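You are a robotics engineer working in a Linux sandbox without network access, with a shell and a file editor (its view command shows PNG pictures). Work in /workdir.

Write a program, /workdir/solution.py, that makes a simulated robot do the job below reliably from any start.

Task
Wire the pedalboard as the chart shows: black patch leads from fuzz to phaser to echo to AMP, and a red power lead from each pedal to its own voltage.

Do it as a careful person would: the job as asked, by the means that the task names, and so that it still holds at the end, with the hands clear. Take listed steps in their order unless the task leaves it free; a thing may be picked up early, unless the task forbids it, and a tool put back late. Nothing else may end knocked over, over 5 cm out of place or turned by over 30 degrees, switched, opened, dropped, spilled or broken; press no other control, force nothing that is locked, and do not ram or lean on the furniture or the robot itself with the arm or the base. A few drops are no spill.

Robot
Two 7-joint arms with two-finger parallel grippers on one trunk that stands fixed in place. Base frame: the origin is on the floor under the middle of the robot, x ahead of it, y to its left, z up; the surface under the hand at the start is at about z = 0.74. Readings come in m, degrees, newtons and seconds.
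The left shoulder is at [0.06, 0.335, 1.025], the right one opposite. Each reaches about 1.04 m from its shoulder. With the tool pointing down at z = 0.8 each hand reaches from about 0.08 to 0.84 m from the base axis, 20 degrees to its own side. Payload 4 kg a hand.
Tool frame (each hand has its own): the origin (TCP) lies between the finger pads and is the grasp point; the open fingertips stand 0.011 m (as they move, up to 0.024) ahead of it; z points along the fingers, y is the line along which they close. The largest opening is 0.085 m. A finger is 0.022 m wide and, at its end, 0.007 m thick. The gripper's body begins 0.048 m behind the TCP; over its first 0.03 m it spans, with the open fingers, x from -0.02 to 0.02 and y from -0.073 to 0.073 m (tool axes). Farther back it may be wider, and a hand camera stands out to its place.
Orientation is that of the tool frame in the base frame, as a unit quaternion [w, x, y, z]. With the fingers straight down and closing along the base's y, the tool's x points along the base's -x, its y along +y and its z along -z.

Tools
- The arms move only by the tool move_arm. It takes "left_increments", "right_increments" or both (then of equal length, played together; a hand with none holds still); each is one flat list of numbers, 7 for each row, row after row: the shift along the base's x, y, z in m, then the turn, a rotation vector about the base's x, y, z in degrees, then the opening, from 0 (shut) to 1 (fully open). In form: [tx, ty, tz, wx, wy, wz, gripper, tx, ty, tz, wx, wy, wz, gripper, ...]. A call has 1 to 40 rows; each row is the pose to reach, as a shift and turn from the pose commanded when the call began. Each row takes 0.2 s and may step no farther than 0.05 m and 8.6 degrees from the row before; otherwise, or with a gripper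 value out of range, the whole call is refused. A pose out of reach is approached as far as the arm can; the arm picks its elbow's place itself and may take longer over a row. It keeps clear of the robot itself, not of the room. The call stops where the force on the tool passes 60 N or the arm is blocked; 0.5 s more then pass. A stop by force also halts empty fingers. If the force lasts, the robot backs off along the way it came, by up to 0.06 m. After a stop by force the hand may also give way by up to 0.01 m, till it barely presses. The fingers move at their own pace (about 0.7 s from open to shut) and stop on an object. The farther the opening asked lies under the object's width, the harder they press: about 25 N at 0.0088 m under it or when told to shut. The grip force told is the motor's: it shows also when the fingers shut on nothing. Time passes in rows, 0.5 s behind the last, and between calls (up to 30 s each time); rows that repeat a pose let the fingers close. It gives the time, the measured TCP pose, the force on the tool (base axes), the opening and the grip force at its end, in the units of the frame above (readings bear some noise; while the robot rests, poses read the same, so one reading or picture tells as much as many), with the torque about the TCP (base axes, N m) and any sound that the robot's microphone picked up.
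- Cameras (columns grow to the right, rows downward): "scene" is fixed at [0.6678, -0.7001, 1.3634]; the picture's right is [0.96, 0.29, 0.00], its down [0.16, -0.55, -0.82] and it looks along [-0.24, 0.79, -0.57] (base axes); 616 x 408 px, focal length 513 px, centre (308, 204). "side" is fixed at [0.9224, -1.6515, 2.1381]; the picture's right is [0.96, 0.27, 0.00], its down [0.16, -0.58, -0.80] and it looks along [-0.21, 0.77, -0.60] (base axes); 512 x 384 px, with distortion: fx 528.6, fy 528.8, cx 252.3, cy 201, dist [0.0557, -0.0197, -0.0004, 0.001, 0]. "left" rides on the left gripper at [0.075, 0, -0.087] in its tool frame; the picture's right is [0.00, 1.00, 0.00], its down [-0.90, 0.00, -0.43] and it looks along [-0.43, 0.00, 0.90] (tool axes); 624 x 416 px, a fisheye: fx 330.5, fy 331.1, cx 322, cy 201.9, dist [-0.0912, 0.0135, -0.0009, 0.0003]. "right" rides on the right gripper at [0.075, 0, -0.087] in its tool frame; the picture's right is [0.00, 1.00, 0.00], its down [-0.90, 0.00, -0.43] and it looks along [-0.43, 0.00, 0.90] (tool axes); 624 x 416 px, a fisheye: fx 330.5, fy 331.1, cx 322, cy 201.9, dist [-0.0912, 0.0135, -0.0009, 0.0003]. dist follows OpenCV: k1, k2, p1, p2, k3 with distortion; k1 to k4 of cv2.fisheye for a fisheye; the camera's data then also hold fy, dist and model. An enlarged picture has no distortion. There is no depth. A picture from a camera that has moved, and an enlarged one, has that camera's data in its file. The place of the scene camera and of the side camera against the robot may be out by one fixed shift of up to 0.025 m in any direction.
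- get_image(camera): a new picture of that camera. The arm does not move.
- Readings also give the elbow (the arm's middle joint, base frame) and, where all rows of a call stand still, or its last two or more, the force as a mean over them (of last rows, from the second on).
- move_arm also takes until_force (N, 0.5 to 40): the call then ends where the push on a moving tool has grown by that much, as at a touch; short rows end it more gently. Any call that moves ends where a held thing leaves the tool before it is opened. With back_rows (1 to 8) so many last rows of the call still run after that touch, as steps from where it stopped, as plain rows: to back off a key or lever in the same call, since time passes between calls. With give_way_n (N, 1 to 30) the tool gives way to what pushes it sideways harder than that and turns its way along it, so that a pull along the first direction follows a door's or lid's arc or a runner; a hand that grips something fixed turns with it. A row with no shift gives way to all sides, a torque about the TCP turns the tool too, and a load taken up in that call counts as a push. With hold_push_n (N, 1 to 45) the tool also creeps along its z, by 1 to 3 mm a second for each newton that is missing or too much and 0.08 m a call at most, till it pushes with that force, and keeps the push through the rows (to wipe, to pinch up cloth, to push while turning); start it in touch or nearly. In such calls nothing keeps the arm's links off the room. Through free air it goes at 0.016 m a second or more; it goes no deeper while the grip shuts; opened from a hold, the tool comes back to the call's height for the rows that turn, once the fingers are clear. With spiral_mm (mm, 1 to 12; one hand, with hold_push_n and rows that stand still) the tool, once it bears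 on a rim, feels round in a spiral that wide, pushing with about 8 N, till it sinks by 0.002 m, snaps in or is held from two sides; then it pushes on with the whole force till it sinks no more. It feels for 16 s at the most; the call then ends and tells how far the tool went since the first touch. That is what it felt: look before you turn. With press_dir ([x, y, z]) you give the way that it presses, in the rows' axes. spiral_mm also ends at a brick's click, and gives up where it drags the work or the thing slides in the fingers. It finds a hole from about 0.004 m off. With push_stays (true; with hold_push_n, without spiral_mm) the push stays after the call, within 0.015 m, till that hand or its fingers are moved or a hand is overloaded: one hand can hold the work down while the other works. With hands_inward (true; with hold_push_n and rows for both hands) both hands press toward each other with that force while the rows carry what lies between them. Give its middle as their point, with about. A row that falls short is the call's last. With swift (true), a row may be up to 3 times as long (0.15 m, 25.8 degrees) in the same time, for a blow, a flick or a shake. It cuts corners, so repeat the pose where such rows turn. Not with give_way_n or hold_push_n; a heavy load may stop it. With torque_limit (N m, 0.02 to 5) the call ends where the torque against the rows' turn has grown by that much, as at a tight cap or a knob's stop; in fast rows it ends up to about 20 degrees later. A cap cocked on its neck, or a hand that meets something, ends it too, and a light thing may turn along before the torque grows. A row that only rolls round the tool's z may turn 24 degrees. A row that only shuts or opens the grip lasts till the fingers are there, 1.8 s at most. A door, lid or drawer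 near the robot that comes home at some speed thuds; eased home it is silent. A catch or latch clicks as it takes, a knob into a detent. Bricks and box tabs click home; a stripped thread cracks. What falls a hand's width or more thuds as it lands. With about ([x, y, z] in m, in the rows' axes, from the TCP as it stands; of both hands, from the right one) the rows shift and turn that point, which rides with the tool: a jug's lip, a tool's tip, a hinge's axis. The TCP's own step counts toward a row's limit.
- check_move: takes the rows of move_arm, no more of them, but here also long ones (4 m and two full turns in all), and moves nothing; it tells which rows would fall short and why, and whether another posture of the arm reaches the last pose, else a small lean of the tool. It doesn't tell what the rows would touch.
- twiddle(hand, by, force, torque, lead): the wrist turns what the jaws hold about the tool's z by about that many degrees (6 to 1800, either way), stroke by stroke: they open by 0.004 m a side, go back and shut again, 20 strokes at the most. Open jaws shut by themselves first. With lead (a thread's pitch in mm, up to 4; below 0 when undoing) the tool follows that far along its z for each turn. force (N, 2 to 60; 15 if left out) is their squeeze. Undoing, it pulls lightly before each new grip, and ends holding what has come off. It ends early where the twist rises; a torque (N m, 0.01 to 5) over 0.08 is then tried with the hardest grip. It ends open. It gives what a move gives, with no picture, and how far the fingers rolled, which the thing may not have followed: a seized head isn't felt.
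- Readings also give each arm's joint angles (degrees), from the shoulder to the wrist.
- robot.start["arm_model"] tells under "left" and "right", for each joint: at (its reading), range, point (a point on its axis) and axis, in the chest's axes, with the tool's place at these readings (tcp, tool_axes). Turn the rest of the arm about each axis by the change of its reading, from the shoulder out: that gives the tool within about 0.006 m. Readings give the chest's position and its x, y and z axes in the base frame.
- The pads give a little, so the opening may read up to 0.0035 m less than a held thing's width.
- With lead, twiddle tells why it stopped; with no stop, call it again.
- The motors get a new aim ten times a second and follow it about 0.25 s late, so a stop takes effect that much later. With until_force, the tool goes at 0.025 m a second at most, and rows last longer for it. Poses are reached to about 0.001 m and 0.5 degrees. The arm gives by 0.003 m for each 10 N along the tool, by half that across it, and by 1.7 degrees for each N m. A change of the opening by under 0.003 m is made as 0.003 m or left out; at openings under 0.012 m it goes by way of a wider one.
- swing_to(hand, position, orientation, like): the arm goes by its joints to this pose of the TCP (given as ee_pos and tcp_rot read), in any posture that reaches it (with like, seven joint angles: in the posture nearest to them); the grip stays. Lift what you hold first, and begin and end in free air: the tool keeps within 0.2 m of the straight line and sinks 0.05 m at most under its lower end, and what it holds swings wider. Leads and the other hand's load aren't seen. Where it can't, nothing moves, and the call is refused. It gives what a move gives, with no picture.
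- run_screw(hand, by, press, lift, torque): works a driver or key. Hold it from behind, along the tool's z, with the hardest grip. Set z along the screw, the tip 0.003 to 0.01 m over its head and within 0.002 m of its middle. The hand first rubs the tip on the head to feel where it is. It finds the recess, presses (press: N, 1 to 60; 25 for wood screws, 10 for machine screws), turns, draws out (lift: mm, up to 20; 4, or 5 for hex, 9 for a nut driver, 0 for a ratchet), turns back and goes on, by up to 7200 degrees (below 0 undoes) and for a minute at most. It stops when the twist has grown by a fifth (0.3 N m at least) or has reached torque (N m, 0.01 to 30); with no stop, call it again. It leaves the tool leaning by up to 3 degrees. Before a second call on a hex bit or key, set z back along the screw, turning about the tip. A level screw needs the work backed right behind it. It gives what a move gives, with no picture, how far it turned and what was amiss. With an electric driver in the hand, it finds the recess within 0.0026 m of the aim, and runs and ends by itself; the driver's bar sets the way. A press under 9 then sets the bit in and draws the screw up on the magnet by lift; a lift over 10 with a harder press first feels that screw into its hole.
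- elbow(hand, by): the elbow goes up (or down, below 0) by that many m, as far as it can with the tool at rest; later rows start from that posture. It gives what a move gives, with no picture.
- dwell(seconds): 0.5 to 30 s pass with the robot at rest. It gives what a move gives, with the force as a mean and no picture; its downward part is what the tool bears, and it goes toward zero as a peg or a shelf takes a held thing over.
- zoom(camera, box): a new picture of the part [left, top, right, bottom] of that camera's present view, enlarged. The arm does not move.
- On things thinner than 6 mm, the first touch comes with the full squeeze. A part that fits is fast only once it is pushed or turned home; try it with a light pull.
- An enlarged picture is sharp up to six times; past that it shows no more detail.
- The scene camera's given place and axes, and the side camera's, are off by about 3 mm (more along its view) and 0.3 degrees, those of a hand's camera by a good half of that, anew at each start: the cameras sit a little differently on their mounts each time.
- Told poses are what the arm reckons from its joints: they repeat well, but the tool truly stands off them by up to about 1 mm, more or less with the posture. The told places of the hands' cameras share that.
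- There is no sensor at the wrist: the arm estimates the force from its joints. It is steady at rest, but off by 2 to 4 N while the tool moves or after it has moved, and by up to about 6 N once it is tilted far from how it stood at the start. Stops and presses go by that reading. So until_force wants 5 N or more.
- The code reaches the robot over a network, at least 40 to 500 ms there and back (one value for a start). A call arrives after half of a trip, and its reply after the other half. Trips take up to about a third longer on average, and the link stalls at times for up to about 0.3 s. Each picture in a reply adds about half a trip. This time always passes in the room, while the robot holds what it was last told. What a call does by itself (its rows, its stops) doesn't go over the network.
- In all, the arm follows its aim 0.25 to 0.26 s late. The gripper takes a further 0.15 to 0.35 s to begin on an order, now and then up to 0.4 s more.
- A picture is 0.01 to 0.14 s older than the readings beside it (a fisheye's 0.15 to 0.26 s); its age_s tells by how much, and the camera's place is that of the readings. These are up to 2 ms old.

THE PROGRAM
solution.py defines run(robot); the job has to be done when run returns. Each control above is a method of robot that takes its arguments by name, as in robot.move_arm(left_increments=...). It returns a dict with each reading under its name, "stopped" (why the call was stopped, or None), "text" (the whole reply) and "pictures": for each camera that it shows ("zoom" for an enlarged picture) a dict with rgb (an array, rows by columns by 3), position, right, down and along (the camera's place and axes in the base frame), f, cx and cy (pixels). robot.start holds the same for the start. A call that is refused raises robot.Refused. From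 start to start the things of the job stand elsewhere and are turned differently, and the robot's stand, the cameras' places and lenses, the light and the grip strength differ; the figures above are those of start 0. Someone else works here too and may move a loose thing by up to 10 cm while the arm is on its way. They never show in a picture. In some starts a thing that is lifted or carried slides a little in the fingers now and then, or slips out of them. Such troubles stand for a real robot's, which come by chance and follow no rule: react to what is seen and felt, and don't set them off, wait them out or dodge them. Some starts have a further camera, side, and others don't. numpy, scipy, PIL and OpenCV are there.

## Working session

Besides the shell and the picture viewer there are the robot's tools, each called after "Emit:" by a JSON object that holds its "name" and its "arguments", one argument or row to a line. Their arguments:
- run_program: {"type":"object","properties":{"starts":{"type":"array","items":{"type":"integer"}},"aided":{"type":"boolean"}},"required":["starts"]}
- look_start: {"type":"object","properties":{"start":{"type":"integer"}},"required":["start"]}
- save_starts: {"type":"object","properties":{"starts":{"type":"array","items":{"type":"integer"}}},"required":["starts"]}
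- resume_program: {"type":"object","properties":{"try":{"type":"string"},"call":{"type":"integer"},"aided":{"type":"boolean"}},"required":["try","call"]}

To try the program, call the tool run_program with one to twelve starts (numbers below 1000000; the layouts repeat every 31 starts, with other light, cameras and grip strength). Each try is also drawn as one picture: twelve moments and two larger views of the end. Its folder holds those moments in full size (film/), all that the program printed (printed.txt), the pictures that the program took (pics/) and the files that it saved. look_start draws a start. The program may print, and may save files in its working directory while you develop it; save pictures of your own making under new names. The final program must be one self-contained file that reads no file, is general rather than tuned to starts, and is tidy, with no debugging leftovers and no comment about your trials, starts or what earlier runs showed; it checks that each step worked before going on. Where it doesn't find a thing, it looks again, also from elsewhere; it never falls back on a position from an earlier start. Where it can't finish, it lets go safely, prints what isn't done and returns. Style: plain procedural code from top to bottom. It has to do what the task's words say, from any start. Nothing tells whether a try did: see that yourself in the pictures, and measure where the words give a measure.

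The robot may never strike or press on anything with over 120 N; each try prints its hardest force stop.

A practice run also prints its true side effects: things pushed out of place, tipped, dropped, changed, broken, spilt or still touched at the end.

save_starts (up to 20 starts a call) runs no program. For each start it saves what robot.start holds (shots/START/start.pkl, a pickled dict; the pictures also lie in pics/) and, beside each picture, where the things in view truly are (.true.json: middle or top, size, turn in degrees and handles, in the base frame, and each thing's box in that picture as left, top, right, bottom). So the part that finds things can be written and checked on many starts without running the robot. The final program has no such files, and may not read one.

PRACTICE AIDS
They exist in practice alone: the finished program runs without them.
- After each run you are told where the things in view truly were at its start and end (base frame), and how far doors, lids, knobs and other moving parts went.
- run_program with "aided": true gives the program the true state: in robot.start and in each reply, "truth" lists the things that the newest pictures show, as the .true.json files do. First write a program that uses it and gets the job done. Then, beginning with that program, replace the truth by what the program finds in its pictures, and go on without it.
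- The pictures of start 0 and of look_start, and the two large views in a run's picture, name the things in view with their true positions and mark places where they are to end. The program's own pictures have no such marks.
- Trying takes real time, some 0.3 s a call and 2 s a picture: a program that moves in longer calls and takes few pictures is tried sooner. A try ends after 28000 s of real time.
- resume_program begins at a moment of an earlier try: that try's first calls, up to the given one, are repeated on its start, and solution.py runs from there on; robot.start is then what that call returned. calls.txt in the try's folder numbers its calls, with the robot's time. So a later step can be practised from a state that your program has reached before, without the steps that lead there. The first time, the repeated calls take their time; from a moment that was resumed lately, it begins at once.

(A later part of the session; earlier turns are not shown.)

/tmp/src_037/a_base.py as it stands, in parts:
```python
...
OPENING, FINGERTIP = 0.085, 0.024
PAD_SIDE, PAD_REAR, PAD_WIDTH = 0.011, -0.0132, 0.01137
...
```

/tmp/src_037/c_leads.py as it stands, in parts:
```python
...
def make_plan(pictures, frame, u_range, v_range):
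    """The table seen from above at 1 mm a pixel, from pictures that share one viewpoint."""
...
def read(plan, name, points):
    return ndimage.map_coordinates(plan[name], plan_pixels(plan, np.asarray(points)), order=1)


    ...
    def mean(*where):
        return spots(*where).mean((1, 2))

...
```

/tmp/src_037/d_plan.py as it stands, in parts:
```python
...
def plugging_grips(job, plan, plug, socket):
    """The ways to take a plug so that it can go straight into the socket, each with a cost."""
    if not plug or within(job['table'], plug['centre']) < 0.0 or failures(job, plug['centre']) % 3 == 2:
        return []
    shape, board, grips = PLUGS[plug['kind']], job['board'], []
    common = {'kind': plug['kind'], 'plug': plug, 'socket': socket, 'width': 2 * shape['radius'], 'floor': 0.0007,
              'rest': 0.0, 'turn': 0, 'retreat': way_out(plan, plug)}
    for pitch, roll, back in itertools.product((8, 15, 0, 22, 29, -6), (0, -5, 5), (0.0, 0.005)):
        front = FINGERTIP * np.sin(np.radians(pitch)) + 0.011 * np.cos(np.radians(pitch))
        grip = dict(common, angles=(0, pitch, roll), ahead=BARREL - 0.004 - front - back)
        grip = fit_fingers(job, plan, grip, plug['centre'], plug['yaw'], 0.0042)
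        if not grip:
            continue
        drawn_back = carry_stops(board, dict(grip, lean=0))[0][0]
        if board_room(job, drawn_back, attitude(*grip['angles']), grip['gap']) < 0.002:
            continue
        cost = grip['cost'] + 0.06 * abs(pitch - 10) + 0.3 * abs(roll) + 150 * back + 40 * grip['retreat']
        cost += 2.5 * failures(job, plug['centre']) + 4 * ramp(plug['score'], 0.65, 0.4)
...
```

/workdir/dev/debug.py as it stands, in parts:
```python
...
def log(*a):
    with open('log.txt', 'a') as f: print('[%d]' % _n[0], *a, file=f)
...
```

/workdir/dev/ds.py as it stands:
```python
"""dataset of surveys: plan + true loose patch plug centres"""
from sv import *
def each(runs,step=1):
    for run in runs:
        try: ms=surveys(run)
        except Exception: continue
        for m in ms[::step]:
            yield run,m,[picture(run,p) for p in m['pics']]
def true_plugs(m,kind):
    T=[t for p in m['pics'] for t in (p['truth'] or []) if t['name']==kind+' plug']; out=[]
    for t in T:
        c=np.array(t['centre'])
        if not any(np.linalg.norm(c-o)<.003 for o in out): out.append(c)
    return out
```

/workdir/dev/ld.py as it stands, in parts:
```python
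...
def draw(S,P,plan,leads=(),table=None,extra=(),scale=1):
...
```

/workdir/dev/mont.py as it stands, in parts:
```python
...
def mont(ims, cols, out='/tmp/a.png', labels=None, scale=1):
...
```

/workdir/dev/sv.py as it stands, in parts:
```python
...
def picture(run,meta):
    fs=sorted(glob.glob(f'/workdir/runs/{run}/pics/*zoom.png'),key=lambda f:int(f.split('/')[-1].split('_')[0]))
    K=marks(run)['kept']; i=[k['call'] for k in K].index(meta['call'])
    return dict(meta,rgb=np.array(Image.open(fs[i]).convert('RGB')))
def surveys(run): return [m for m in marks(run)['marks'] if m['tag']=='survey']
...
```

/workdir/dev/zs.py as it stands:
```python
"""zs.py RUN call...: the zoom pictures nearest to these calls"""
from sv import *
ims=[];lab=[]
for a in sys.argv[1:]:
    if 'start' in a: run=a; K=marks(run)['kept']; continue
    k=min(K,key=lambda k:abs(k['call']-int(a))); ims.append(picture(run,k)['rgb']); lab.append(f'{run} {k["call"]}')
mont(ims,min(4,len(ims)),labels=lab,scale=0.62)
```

View /tmp/a.png

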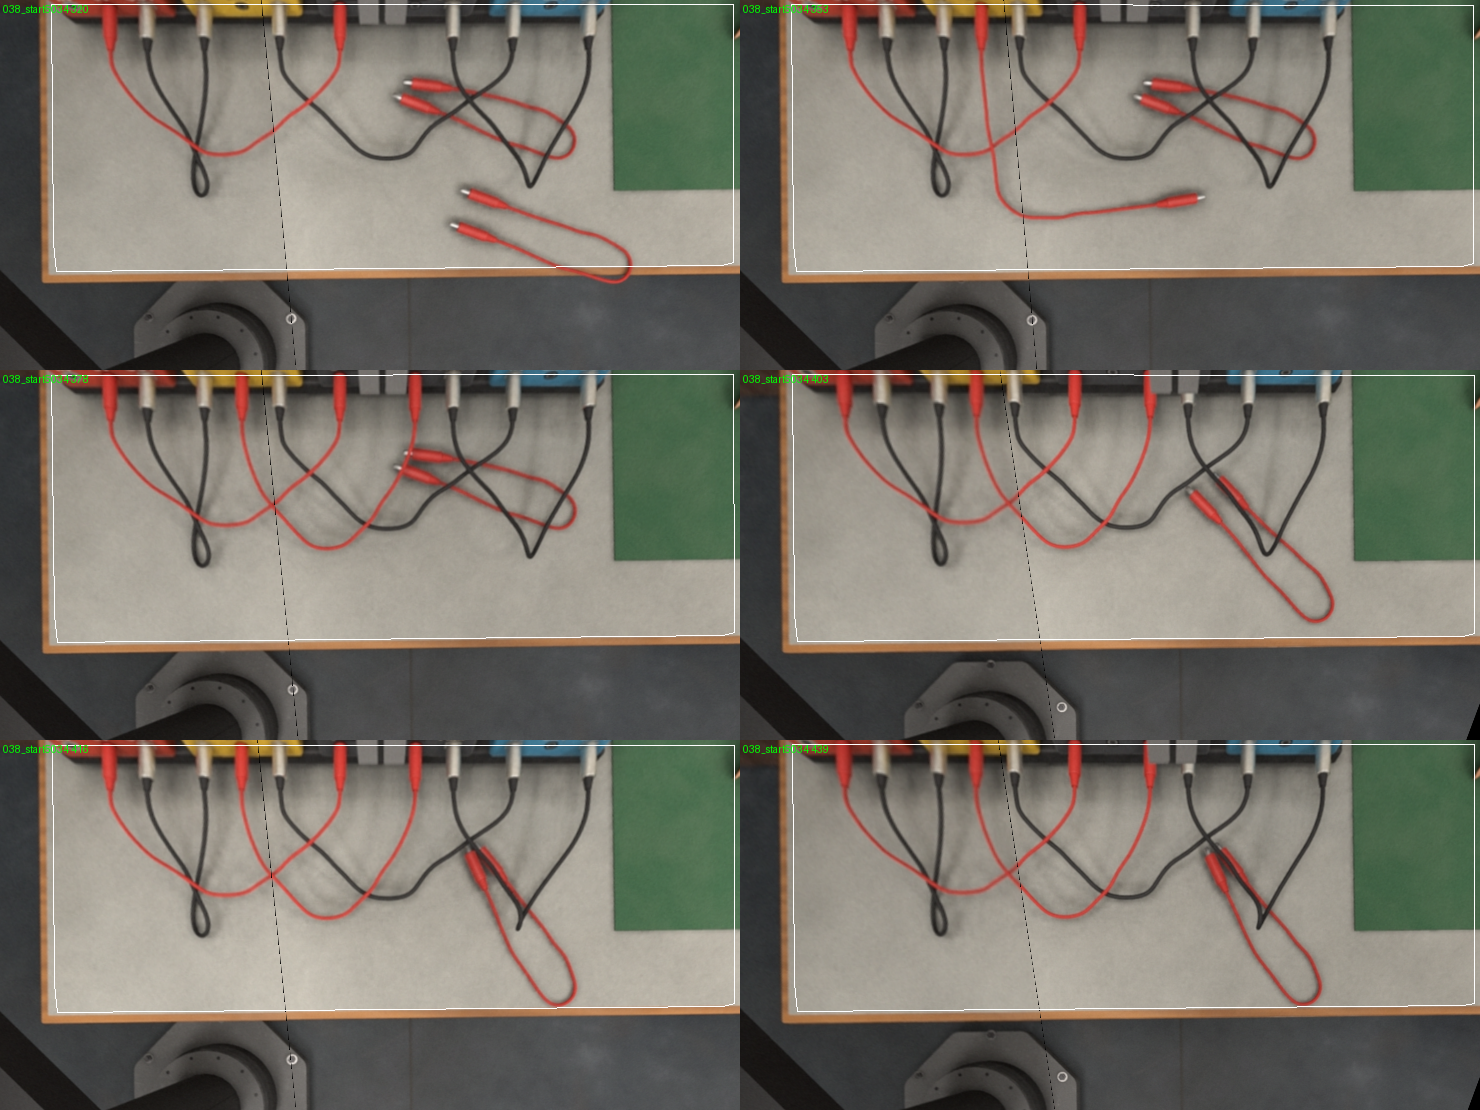

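```bash
cd /workdir/dev; cat > pp.py <<'EOF'
import re,glob,sys,numpy as np
rows={}
for f in sorted(glob.glob('/workdir/runs/03[3-9]*/log.txt')):
    t=open(f).read()
    for part in t.split('] try ')[1:]:
        so=re.match(r'\w+ ([A-Z]+(?: [A-Z0-9]+)?) \[',part)[1]
        first=re.split(r'PULL|BOOT',part)[0]
        P=[(float(a),float(b),float(c)) for a,b,c in re.findall(r'push aim (\S+) gone (\S+) F (\S+)',first)]
        if P: rows.setdefault(so,[]).append((f.split('/')[-2][9:],max(p[2] for p in P),P[-1][1],len(P),'SNAP' in first))
for so,r in rows.items():
    a=np.array([x[1:4] for x in r if x[4]])
    print('%-11s n%d  Fmax %.1f/%.1f/%.1f gone %.1f/%.1f/%.1f'%(so,len(r),*np.percentile(a[:,0],[10,50,100]),*np.percentile(a[:,1],[10,50,100])),'nosnap',[(x[0],x[1],x[2]) for x in r if not x[4]])
EOF
python pp.py; grep "^\[\(34[0-9]\|35[0-8]\)\]" ../runs/038_start5023/log.txt | cut -c1-110 | tail -13; python zs.py 038_start5023 256 271 290 347
```

```text
FUZZ OUT    n66  Fmax 9.0/10.0/13.9 gone 33.0/35.0/38.0 nosnap [('2018', 17.2, 1.7)]
PHASER IN   n66  Fmax 8.6/9.9/13.2 gone 33.9/35.2/38.2 nosnap [('2018', 14.9, 2.4)]
ECHO IN     n66  Fmax 8.8/10.3/13.8 gone 33.2/35.1/39.3 nosnap [('1260', 9.8, 32.3)]
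PHASER OUT  n66  Fmax 8.8/10.2/13.9 gone 33.9/35.0/37.7 nosnap [('2018', 16.4, 1.5), ('4057', 9.4, 21.5)]
ECHO OUT    n65  Fmax 8.7/10.0/12.3 gone 33.8/35.8/40.6 nosnap [('40', 12.3, 40.6), ('4047', 11.2, 29.9)]
AMP         n65  Fmax 9.0/9.9/15.3 gone 33.5/35.5/39.5 nosnap [('1259', 9.7, 32.4), ('2018', 16.5, 0.9), ('3120', 16.3, 38.3)]
SUPPLY 9V   n66  Fmax 7.8/9.1/11.7 gone 12.5/14.4/18.9 nosnap []
FUZZ 9V     n67  Fmax 7.6/8.8/12.1 gone 12.9/15.1/18.8 nosnap [('5023', 13.2, 20.2)]
PHASER 18V  n65  Fmax 7.8/9.0/11.4 gone 12.4/14.2/17.0 nosnap []
SUPPLY 18V  n67  Fmax 7.8/8.8/12.2 gone 13.1/14.5/18.0 nosnap [('3105', 6.8, 17.9)]
SUPPLY 12V  n65  Fmax 7.6/8.8/11.4 gone 12.8/14.5/17.9 nosnap [('2036', 14.2, 6.4)]
ECHO 12V    n65  Fmax 7.4/8.5/11.3 gone 12.5/14.3/19.7 nosnap []
[345] carried True 0.0109 [1.3, 1.1, -0.4] [24.0, 63.8, -67.7, 80.8, -114.4, -69.2, -50.0]
[347] held -2.0 0.0 0.74 0.79 0.6
[347] socket FUZZ 9V 0.84 [ 1.  -1.5]
[349]    push aim 3.0 gone 3.1 F 0.3 [-0.1 -0.2] 0.0109 [0. 0. 0.] 
[350]    push aim 6.0 gone 5.6 F 2.9 [-1.4  0.1] 0.0109 [0. 0. 0.] 
[351]    push aim 9.0 gone 6.9 F 5.7 [-2.   1.8] 0.0109 [0. 0. 0.] 
[352]    push aim 11.0 gone 8.3 F 7.0 [-2.1  1.7] 0.0109 [ 0.1 -0.1  0.1] 
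[353]    push aim 13.0 gone 9.5 F 7.6 [-2.   0.2] 0.0109 [ 0.1 -0.1  0.2] 
[354]    push aim 15.0 gone 13.5 F 4.9 [-1.2  0.3] 0.0109 [ 0.1 -0.1  0.2] SNAP
[356] SEATED FUZZ 9V 962.6
```

View /tmp/a.png

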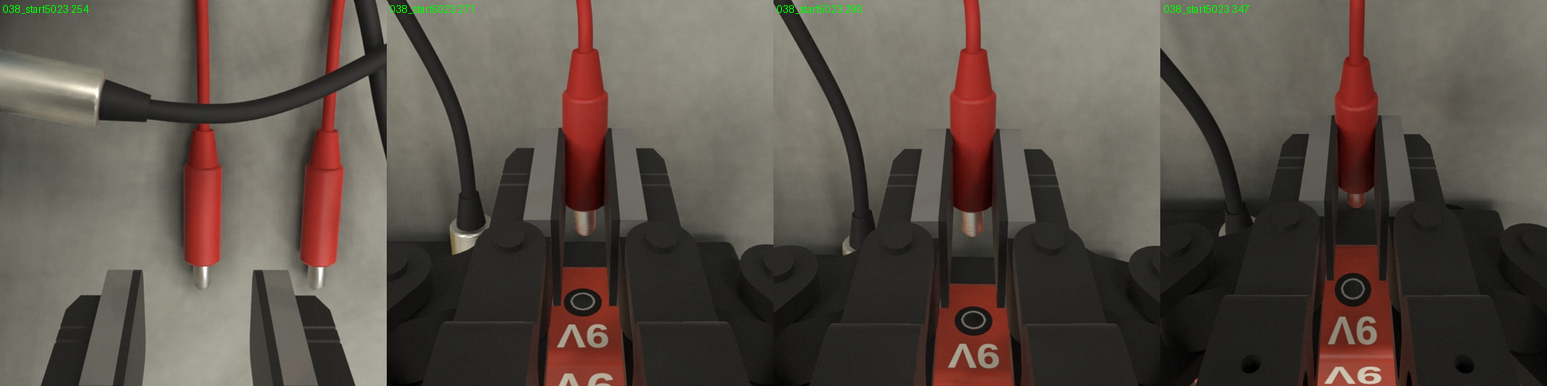

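```bash
cd /workdir/dev; L=../runs/038_start5023/log.txt; grep "^\[\(25[0-9]\|26[0-9]\)\]" $L | grep -v elbow | cut -c1-200; grep "\] try" $L | tail -7 | cut -c1-100; python - <<'EOF'
import re,glob,numpy as np
R={}
for f in sorted(glob.glob('/workdir/runs/03[3-9]*/log.txt')):
    t=open(f).read()
    for part in t.split('] try ')[1:]:
        m=re.match(r'\w+ ([A-Z]+(?: [A-Z0-9]+)?) \[.*?\] \((-?\d+), (-?\d+)\)',part)
        first=re.split(r'PULL|BOOT',part)[0]; h=re.search(r'held (\S+) (\S+)',first)
        P=[(float(a),float(b),float(c)) for a,b,c in re.findall(r'push aim (\S+) gone (\S+) F (\S+)',first)]
        if P and m[1][-1]=='V': R.setdefault(int(m[2]),[]).append((max(p[2] for p in P),P[-1][1],'SNAP' in first,float(h[1]),float(h[2]),f.split('/')[-2][9:],m[1]))
for k,r in sorted(R.items()):
    a=np.array([x[:5] for x in r]); print(k,len(r),a.mean(0).round(2), [x for x in r if x[0]>11.2 or x[1]>17.5 or k<=0])
EOF
```

```text
[250] survey [ 0.4122  0.2028 49.6998] 0.61 656.8
[250] leads [(-21.0, [(316, 213, 71, 1.0), (304, 246, 71, 0.99)]), (-20.1, [(237, 213, 77, 0.99), (245, 179, 77, 1.0)]), (-14.9, [(311, 58, 101, 1.0), (317, 93, 100, 1.0)])] 50.0
[250] try right FUZZ 9V [311  58] (-6, 0) 0 gap 0.022 retreat 0.0 -2.0 (array([150, 189], dtype=int32), -90, 0.0)
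[254] close look [-4.3  0.8  0. ] 0.8 0.82 1.0
[256] down [-0.9  0.3  0.4] [1.9, -0.8, 0.3] None
[257] gap 0.0109 26.9 [1.9, -0.6, -0.3]
[269] carried True 0.0109 [1.1, -0.7, 1.4] [29.1, 67.8, -66.2, 65.0, -123.8, -84.5, -36.3]
[326] try right FUZZ 9V [250 222] (8, 0) 0 gap 0.022 retreat 0.0 1.9 (array([219, 169], dtype=int32)
[359] try right SUPPLY 9V [210 168] (8, 0) 0 gap 0.022 retreat 0.0 0.1 False
[382] try right SUPPLY 18V [315  63] (8, 0) 0 gap 0.022 retreat 0.0 -0.3 (array([210, 179], dtype=in
[404] try right PHASER 18V [404 191] (8, 0) 0 gap 0.022 retreat 0.0 0.6 (array([270, 189], dtype=int
[448] try right SUPPLY 18V [169 162] (8, 0) 0 gap 0.022 retreat 0.0 0.5 False
[544] try right ECHO 12V [479 166] (8, 0) 0 gap 0.022 retreat 0.0 1.7 (array([289, 189], dtype=int32
[590] try right SUPPLY 12V [251 200] (8, 0) 0 gap 0.022 retreat 0.0 0.1 False
-6 9 [ 9.66 15.33  0.89 -0.33  2.  ] [(9.0, 14.1, True, -0.5, 8.0, '66', 'PHASER 18V'), (9.0, 15.1, True, 0.0, 2.0, '1253', 'FUZZ 9V'), (8.3, 14.2, True, -1.0, 0.0, '1263', 'PHASER 18V'), (9.6, 14.9, True, 1.0, 4.0, '3104', 'PHASER 18V'), (13.2, 20.2, False, -2.0, 0.0, '5023', 'FUZZ 9V'), (9.0, 14.6, True, -0.5, 2.0, '5026', 'PHASER 18V'), (9.3, 14.8, True, 0.5, 2.0, '5032', 'SUPPLY 12V'), (8.9, 14.7, True, -0.5, 0.0, '5035', 'PHASER 18V'), (10.6, 15.4, True, 0.0, 0.0, '5040', 'PHASER 18V')]
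0 6 [ 8.73 14.65  1.    0.08  0.67] [(7.6, 14.0, True, 1.5, 0.0, '3103', 'SUPPLY 18V'), (9.4, 14.4, True, 1.0, 0.0, '3112', 'SUPPLY 12V'), (7.3, 16.1, True, 1.0, 0.0, '3123', 'SUPPLY 18V'), (9.1, 14.9, True, -0.5, 2.0, '4057', 'SUPPLY 18V'), (8.4, 13.9, True, -1.5, 2.0, '5026', 'SUPPLY 9V'), (10.6, 14.6, True, -1.0, 0.0, '5032', 'SUPPLY 9V')]
8 324 [ 8.84 14.49  1.   -0.3   0.14] [(11.7, 14.9, True, 1.0, -2.0, '36', 'SUPPLY 9V'), (11.4, 14.6, True, -2.5, 2.0, '40', 'SUPPLY 9V'), (8.8, 18.8, True, -3.0, 2.0, '1246', 'FUZZ 9V'), (10.4, 18.0, True, -1.0, 4.0, '1246', 'SUPPLY 18V'), (8.3, 17.9, True, -2.5, 2.0, '1246', 'SUPPLY 12V'), (11.3, 14.4, True, 0.5, 0.0, '1253', 'ECHO 12V'), (11.4, 15.9, True, -2.5, 2.0, '2015', 'SUPPLY 12V'), (11.4, 16.4, True, -1.0, 0.0, '2035', 'PHASER 18V'), (11.3, 15.2, True, -1.5, 0.0, '2035', 'SUPPLY 12V'), (12.1, 15.1, True, 2.5, 0.0, '2045', 'FUZZ 9V'), (6.8, 17.9, False, -2.0, 0.0, '3105', 'SUPPLY 18V'), (10.1, 18.9, True, -0.5, 10.0, '4032', 'SUPPLY 9V'), (11.4, 14.6, True, -1.5, 0.0, '5041', 'SUPPLY 12V')]
15 41 [ 8.980e+00  1.392e+01  9.800e-01  1.000e-02 -8.800e-01] [(14.2, 6.4, False, 0.0, -2.0, '2036', 'SUPPLY 12V'), (12.2, 12.6, True, 0.5, -2.0, '2039', 'SUPPLY 18V')]
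22 8 [ 9.17 14.66  1.    1.   -0.75] []
29 7 [ 8.43 13.74  1.    1.5  -1.71] [(8.9, 19.7, True, 4.5, 0.0, '3110', 'ECHO 12V')]
```

```bash
cd /workdir/dev; python - <<'EOF'
from ds import *
S=lib(); ims=[];lab=[]
for run,cs in (('038_start5041',(277,312,342)),('038_start5023',(382,404,435,471,499,529))):
  for c in cs:
    m=min(surveys(run),key=lambda m:abs(m['call']-c)); P=[picture(run,p) for p in m['pics']]
    plan=S.make_plan(P,m['board'],(-0.1,0.64),(-0.03,0.34)); ims.append(draw(S,P,plan)[:320,30:]); lab.append(f'{run} {c}')
mont(ims,3,labels=lab,scale=0.72)
EOF
grep "^\[277\] try" ../runs/038_start5041/log.txt; grep "^\[312\] leads" ../runs/038_start5041/log.txt; grep "^\[\(471\|485\|499\)\] leads" ../runs/038_start5023/log.txt | cut -c1-220
```

```text
[277] try right FUZZ 9V [199 142] (8, 0) 0 gap 0.022 retreat 0.0 -3.8 (array([170, 179], dtype=int32), -90, 0.0)
[312] leads [(4.6, ['FUZZ 9V', (74, 72, 50, 0.79)]), (-20.1, [(306, 228, 94, 1.0), (304, 193, 96, 0.95)]), (-19.0, [(323, 105, 55, 0.84), (257, 170, 83, 0.98)])] 64.8
[471] leads [(6.0, ['FUZZ 9V', 'SUPPLY 9V']), (6.2, ['PHASER 18V', 'SUPPLY 18V']), (-19.9, [(343, 268, 98, 0.94), (347, 250, 82, 0.96)])] 50.0
[485] leads [(5.0, ['FUZZ 9V', 'SUPPLY 9V']), (5.9, ['PHASER 18V', 'SUPPLY 18V']), (1.8, [(434, 201, 112, 0.77), (438, 216, 141, 0.6)])] 50.0
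[499] leads [(30.0, ['FUZZ 9V', 'SUPPLY 9V']), (30.0, ['PHASER 18V', 'SUPPLY 18V']), (11.3, [(502, 216, 73, 0.96), None])] 50.0
```

View /tmp/a.png

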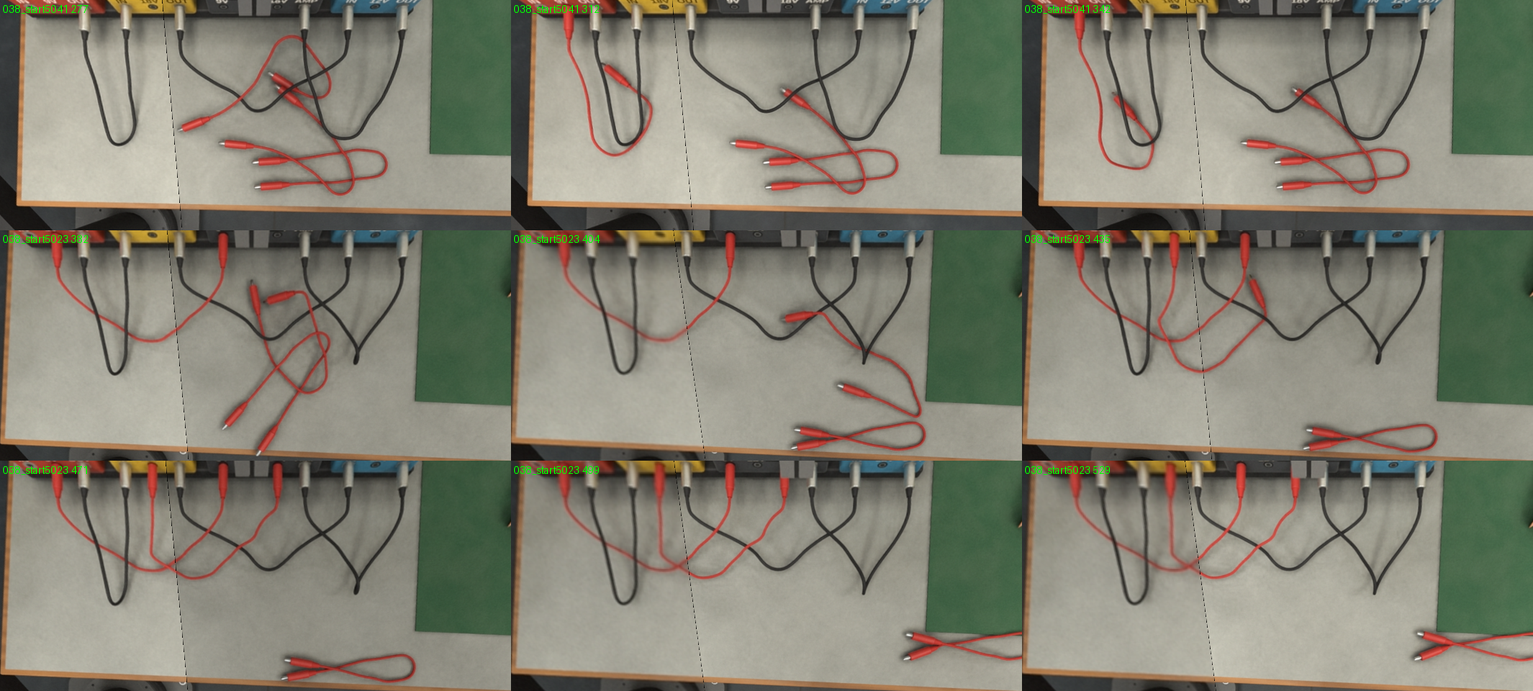

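```bash
cd /workdir; python - <<'EOF'
p='src/d_plan.py'; s=open(p).read()
a="""        front = FINGERTIP * np.sin(np.radians(pitch)) + 0.011 * np.cos(np.radians(pitch))
"""
b="""        # The barrel must stand out beyond the fingers, both at their tips and level with the pedal's top edge.
        front = max(FINGERTIP * np.sin(np.radians(pitch)) + PAD_SIDE * np.cos(np.radians(pitch)), 0.0126)
"""
assert a in s; open(p,'w').write(s.replace(a,b))
EOF
dev/build.sh; cp -r src /tmp/src_039; cd dev; python dry.py 038_start5023 250 038_start5040 329 038_start5035 312 038_start5032 511;  grep -h "\] try.*(\(-6\|0\), " ../runs/038*/log.txt | cut -c1-100
```

```text
1615 solution.py
038_start5023 250 power 0
   try right FUZZ 9V [311  58] (-6, 0) 0 gap 0.022 retreat 0.0 -2.0 (array([150, 189], dtype=int32), -90, 0.0)
   8.3 s
038_start5040 329 power 1
   try right PHASER 18V [342 179] (8, 0) 0 gap 0.022 retreat 0.0 2.9 (array([250, 169], dtype=int32), -90, 0.0)
   7.4 s
038_start5035 312 power 1
   try right PHASER 18V [303  87] (8, 0) 0 gap 0.022 retreat 0.0 -3.7 (array([320, 189], dtype=int32), -90, 0.0)
   6.9 s
038_start5032 511 power 2
   SHIFT left [336 192] [277.  15.   0.] 0.012 to [184 183] 96 8.3
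   6.7 s
[250] try right FUZZ 9V [311  58] (-6, 0) 0 gap 0.022 retreat 0.0 -2.0 (array([150, 189], dtype=int3
[141] try right PHASER OUT [244 133] (0, 0) 0 gap 0.024 retreat 0.0 0.6 False
[322] try right SUPPLY 9V [180 139] (0, 0) 0 gap 0.022 retreat 0.0 0.6 False
[379] try right PHASER 18V [217 163] (-6, 0) 0 gap 0.022 retreat 0.0 1.0 False
[370] try right SUPPLY 9V [159 120] (0, 0) 0 gap 0.022 retreat 0.0 1.0 False
[535] try right SUPPLY 12V [183 176] (-6, 5) 0 gap 0.022 retreat 0.0 3.9 False
[312] try right PHASER 18V [314  54] (-6, -5) 0 gap 0.022 retreat 0.0 -1.8 (array([320, 189], dtype=
[342] try right PHASER 18V [278 225] (-6, 5) 0 gap 0.022 retreat 0.0 4.6 (array([250, 169], dtype=in
```

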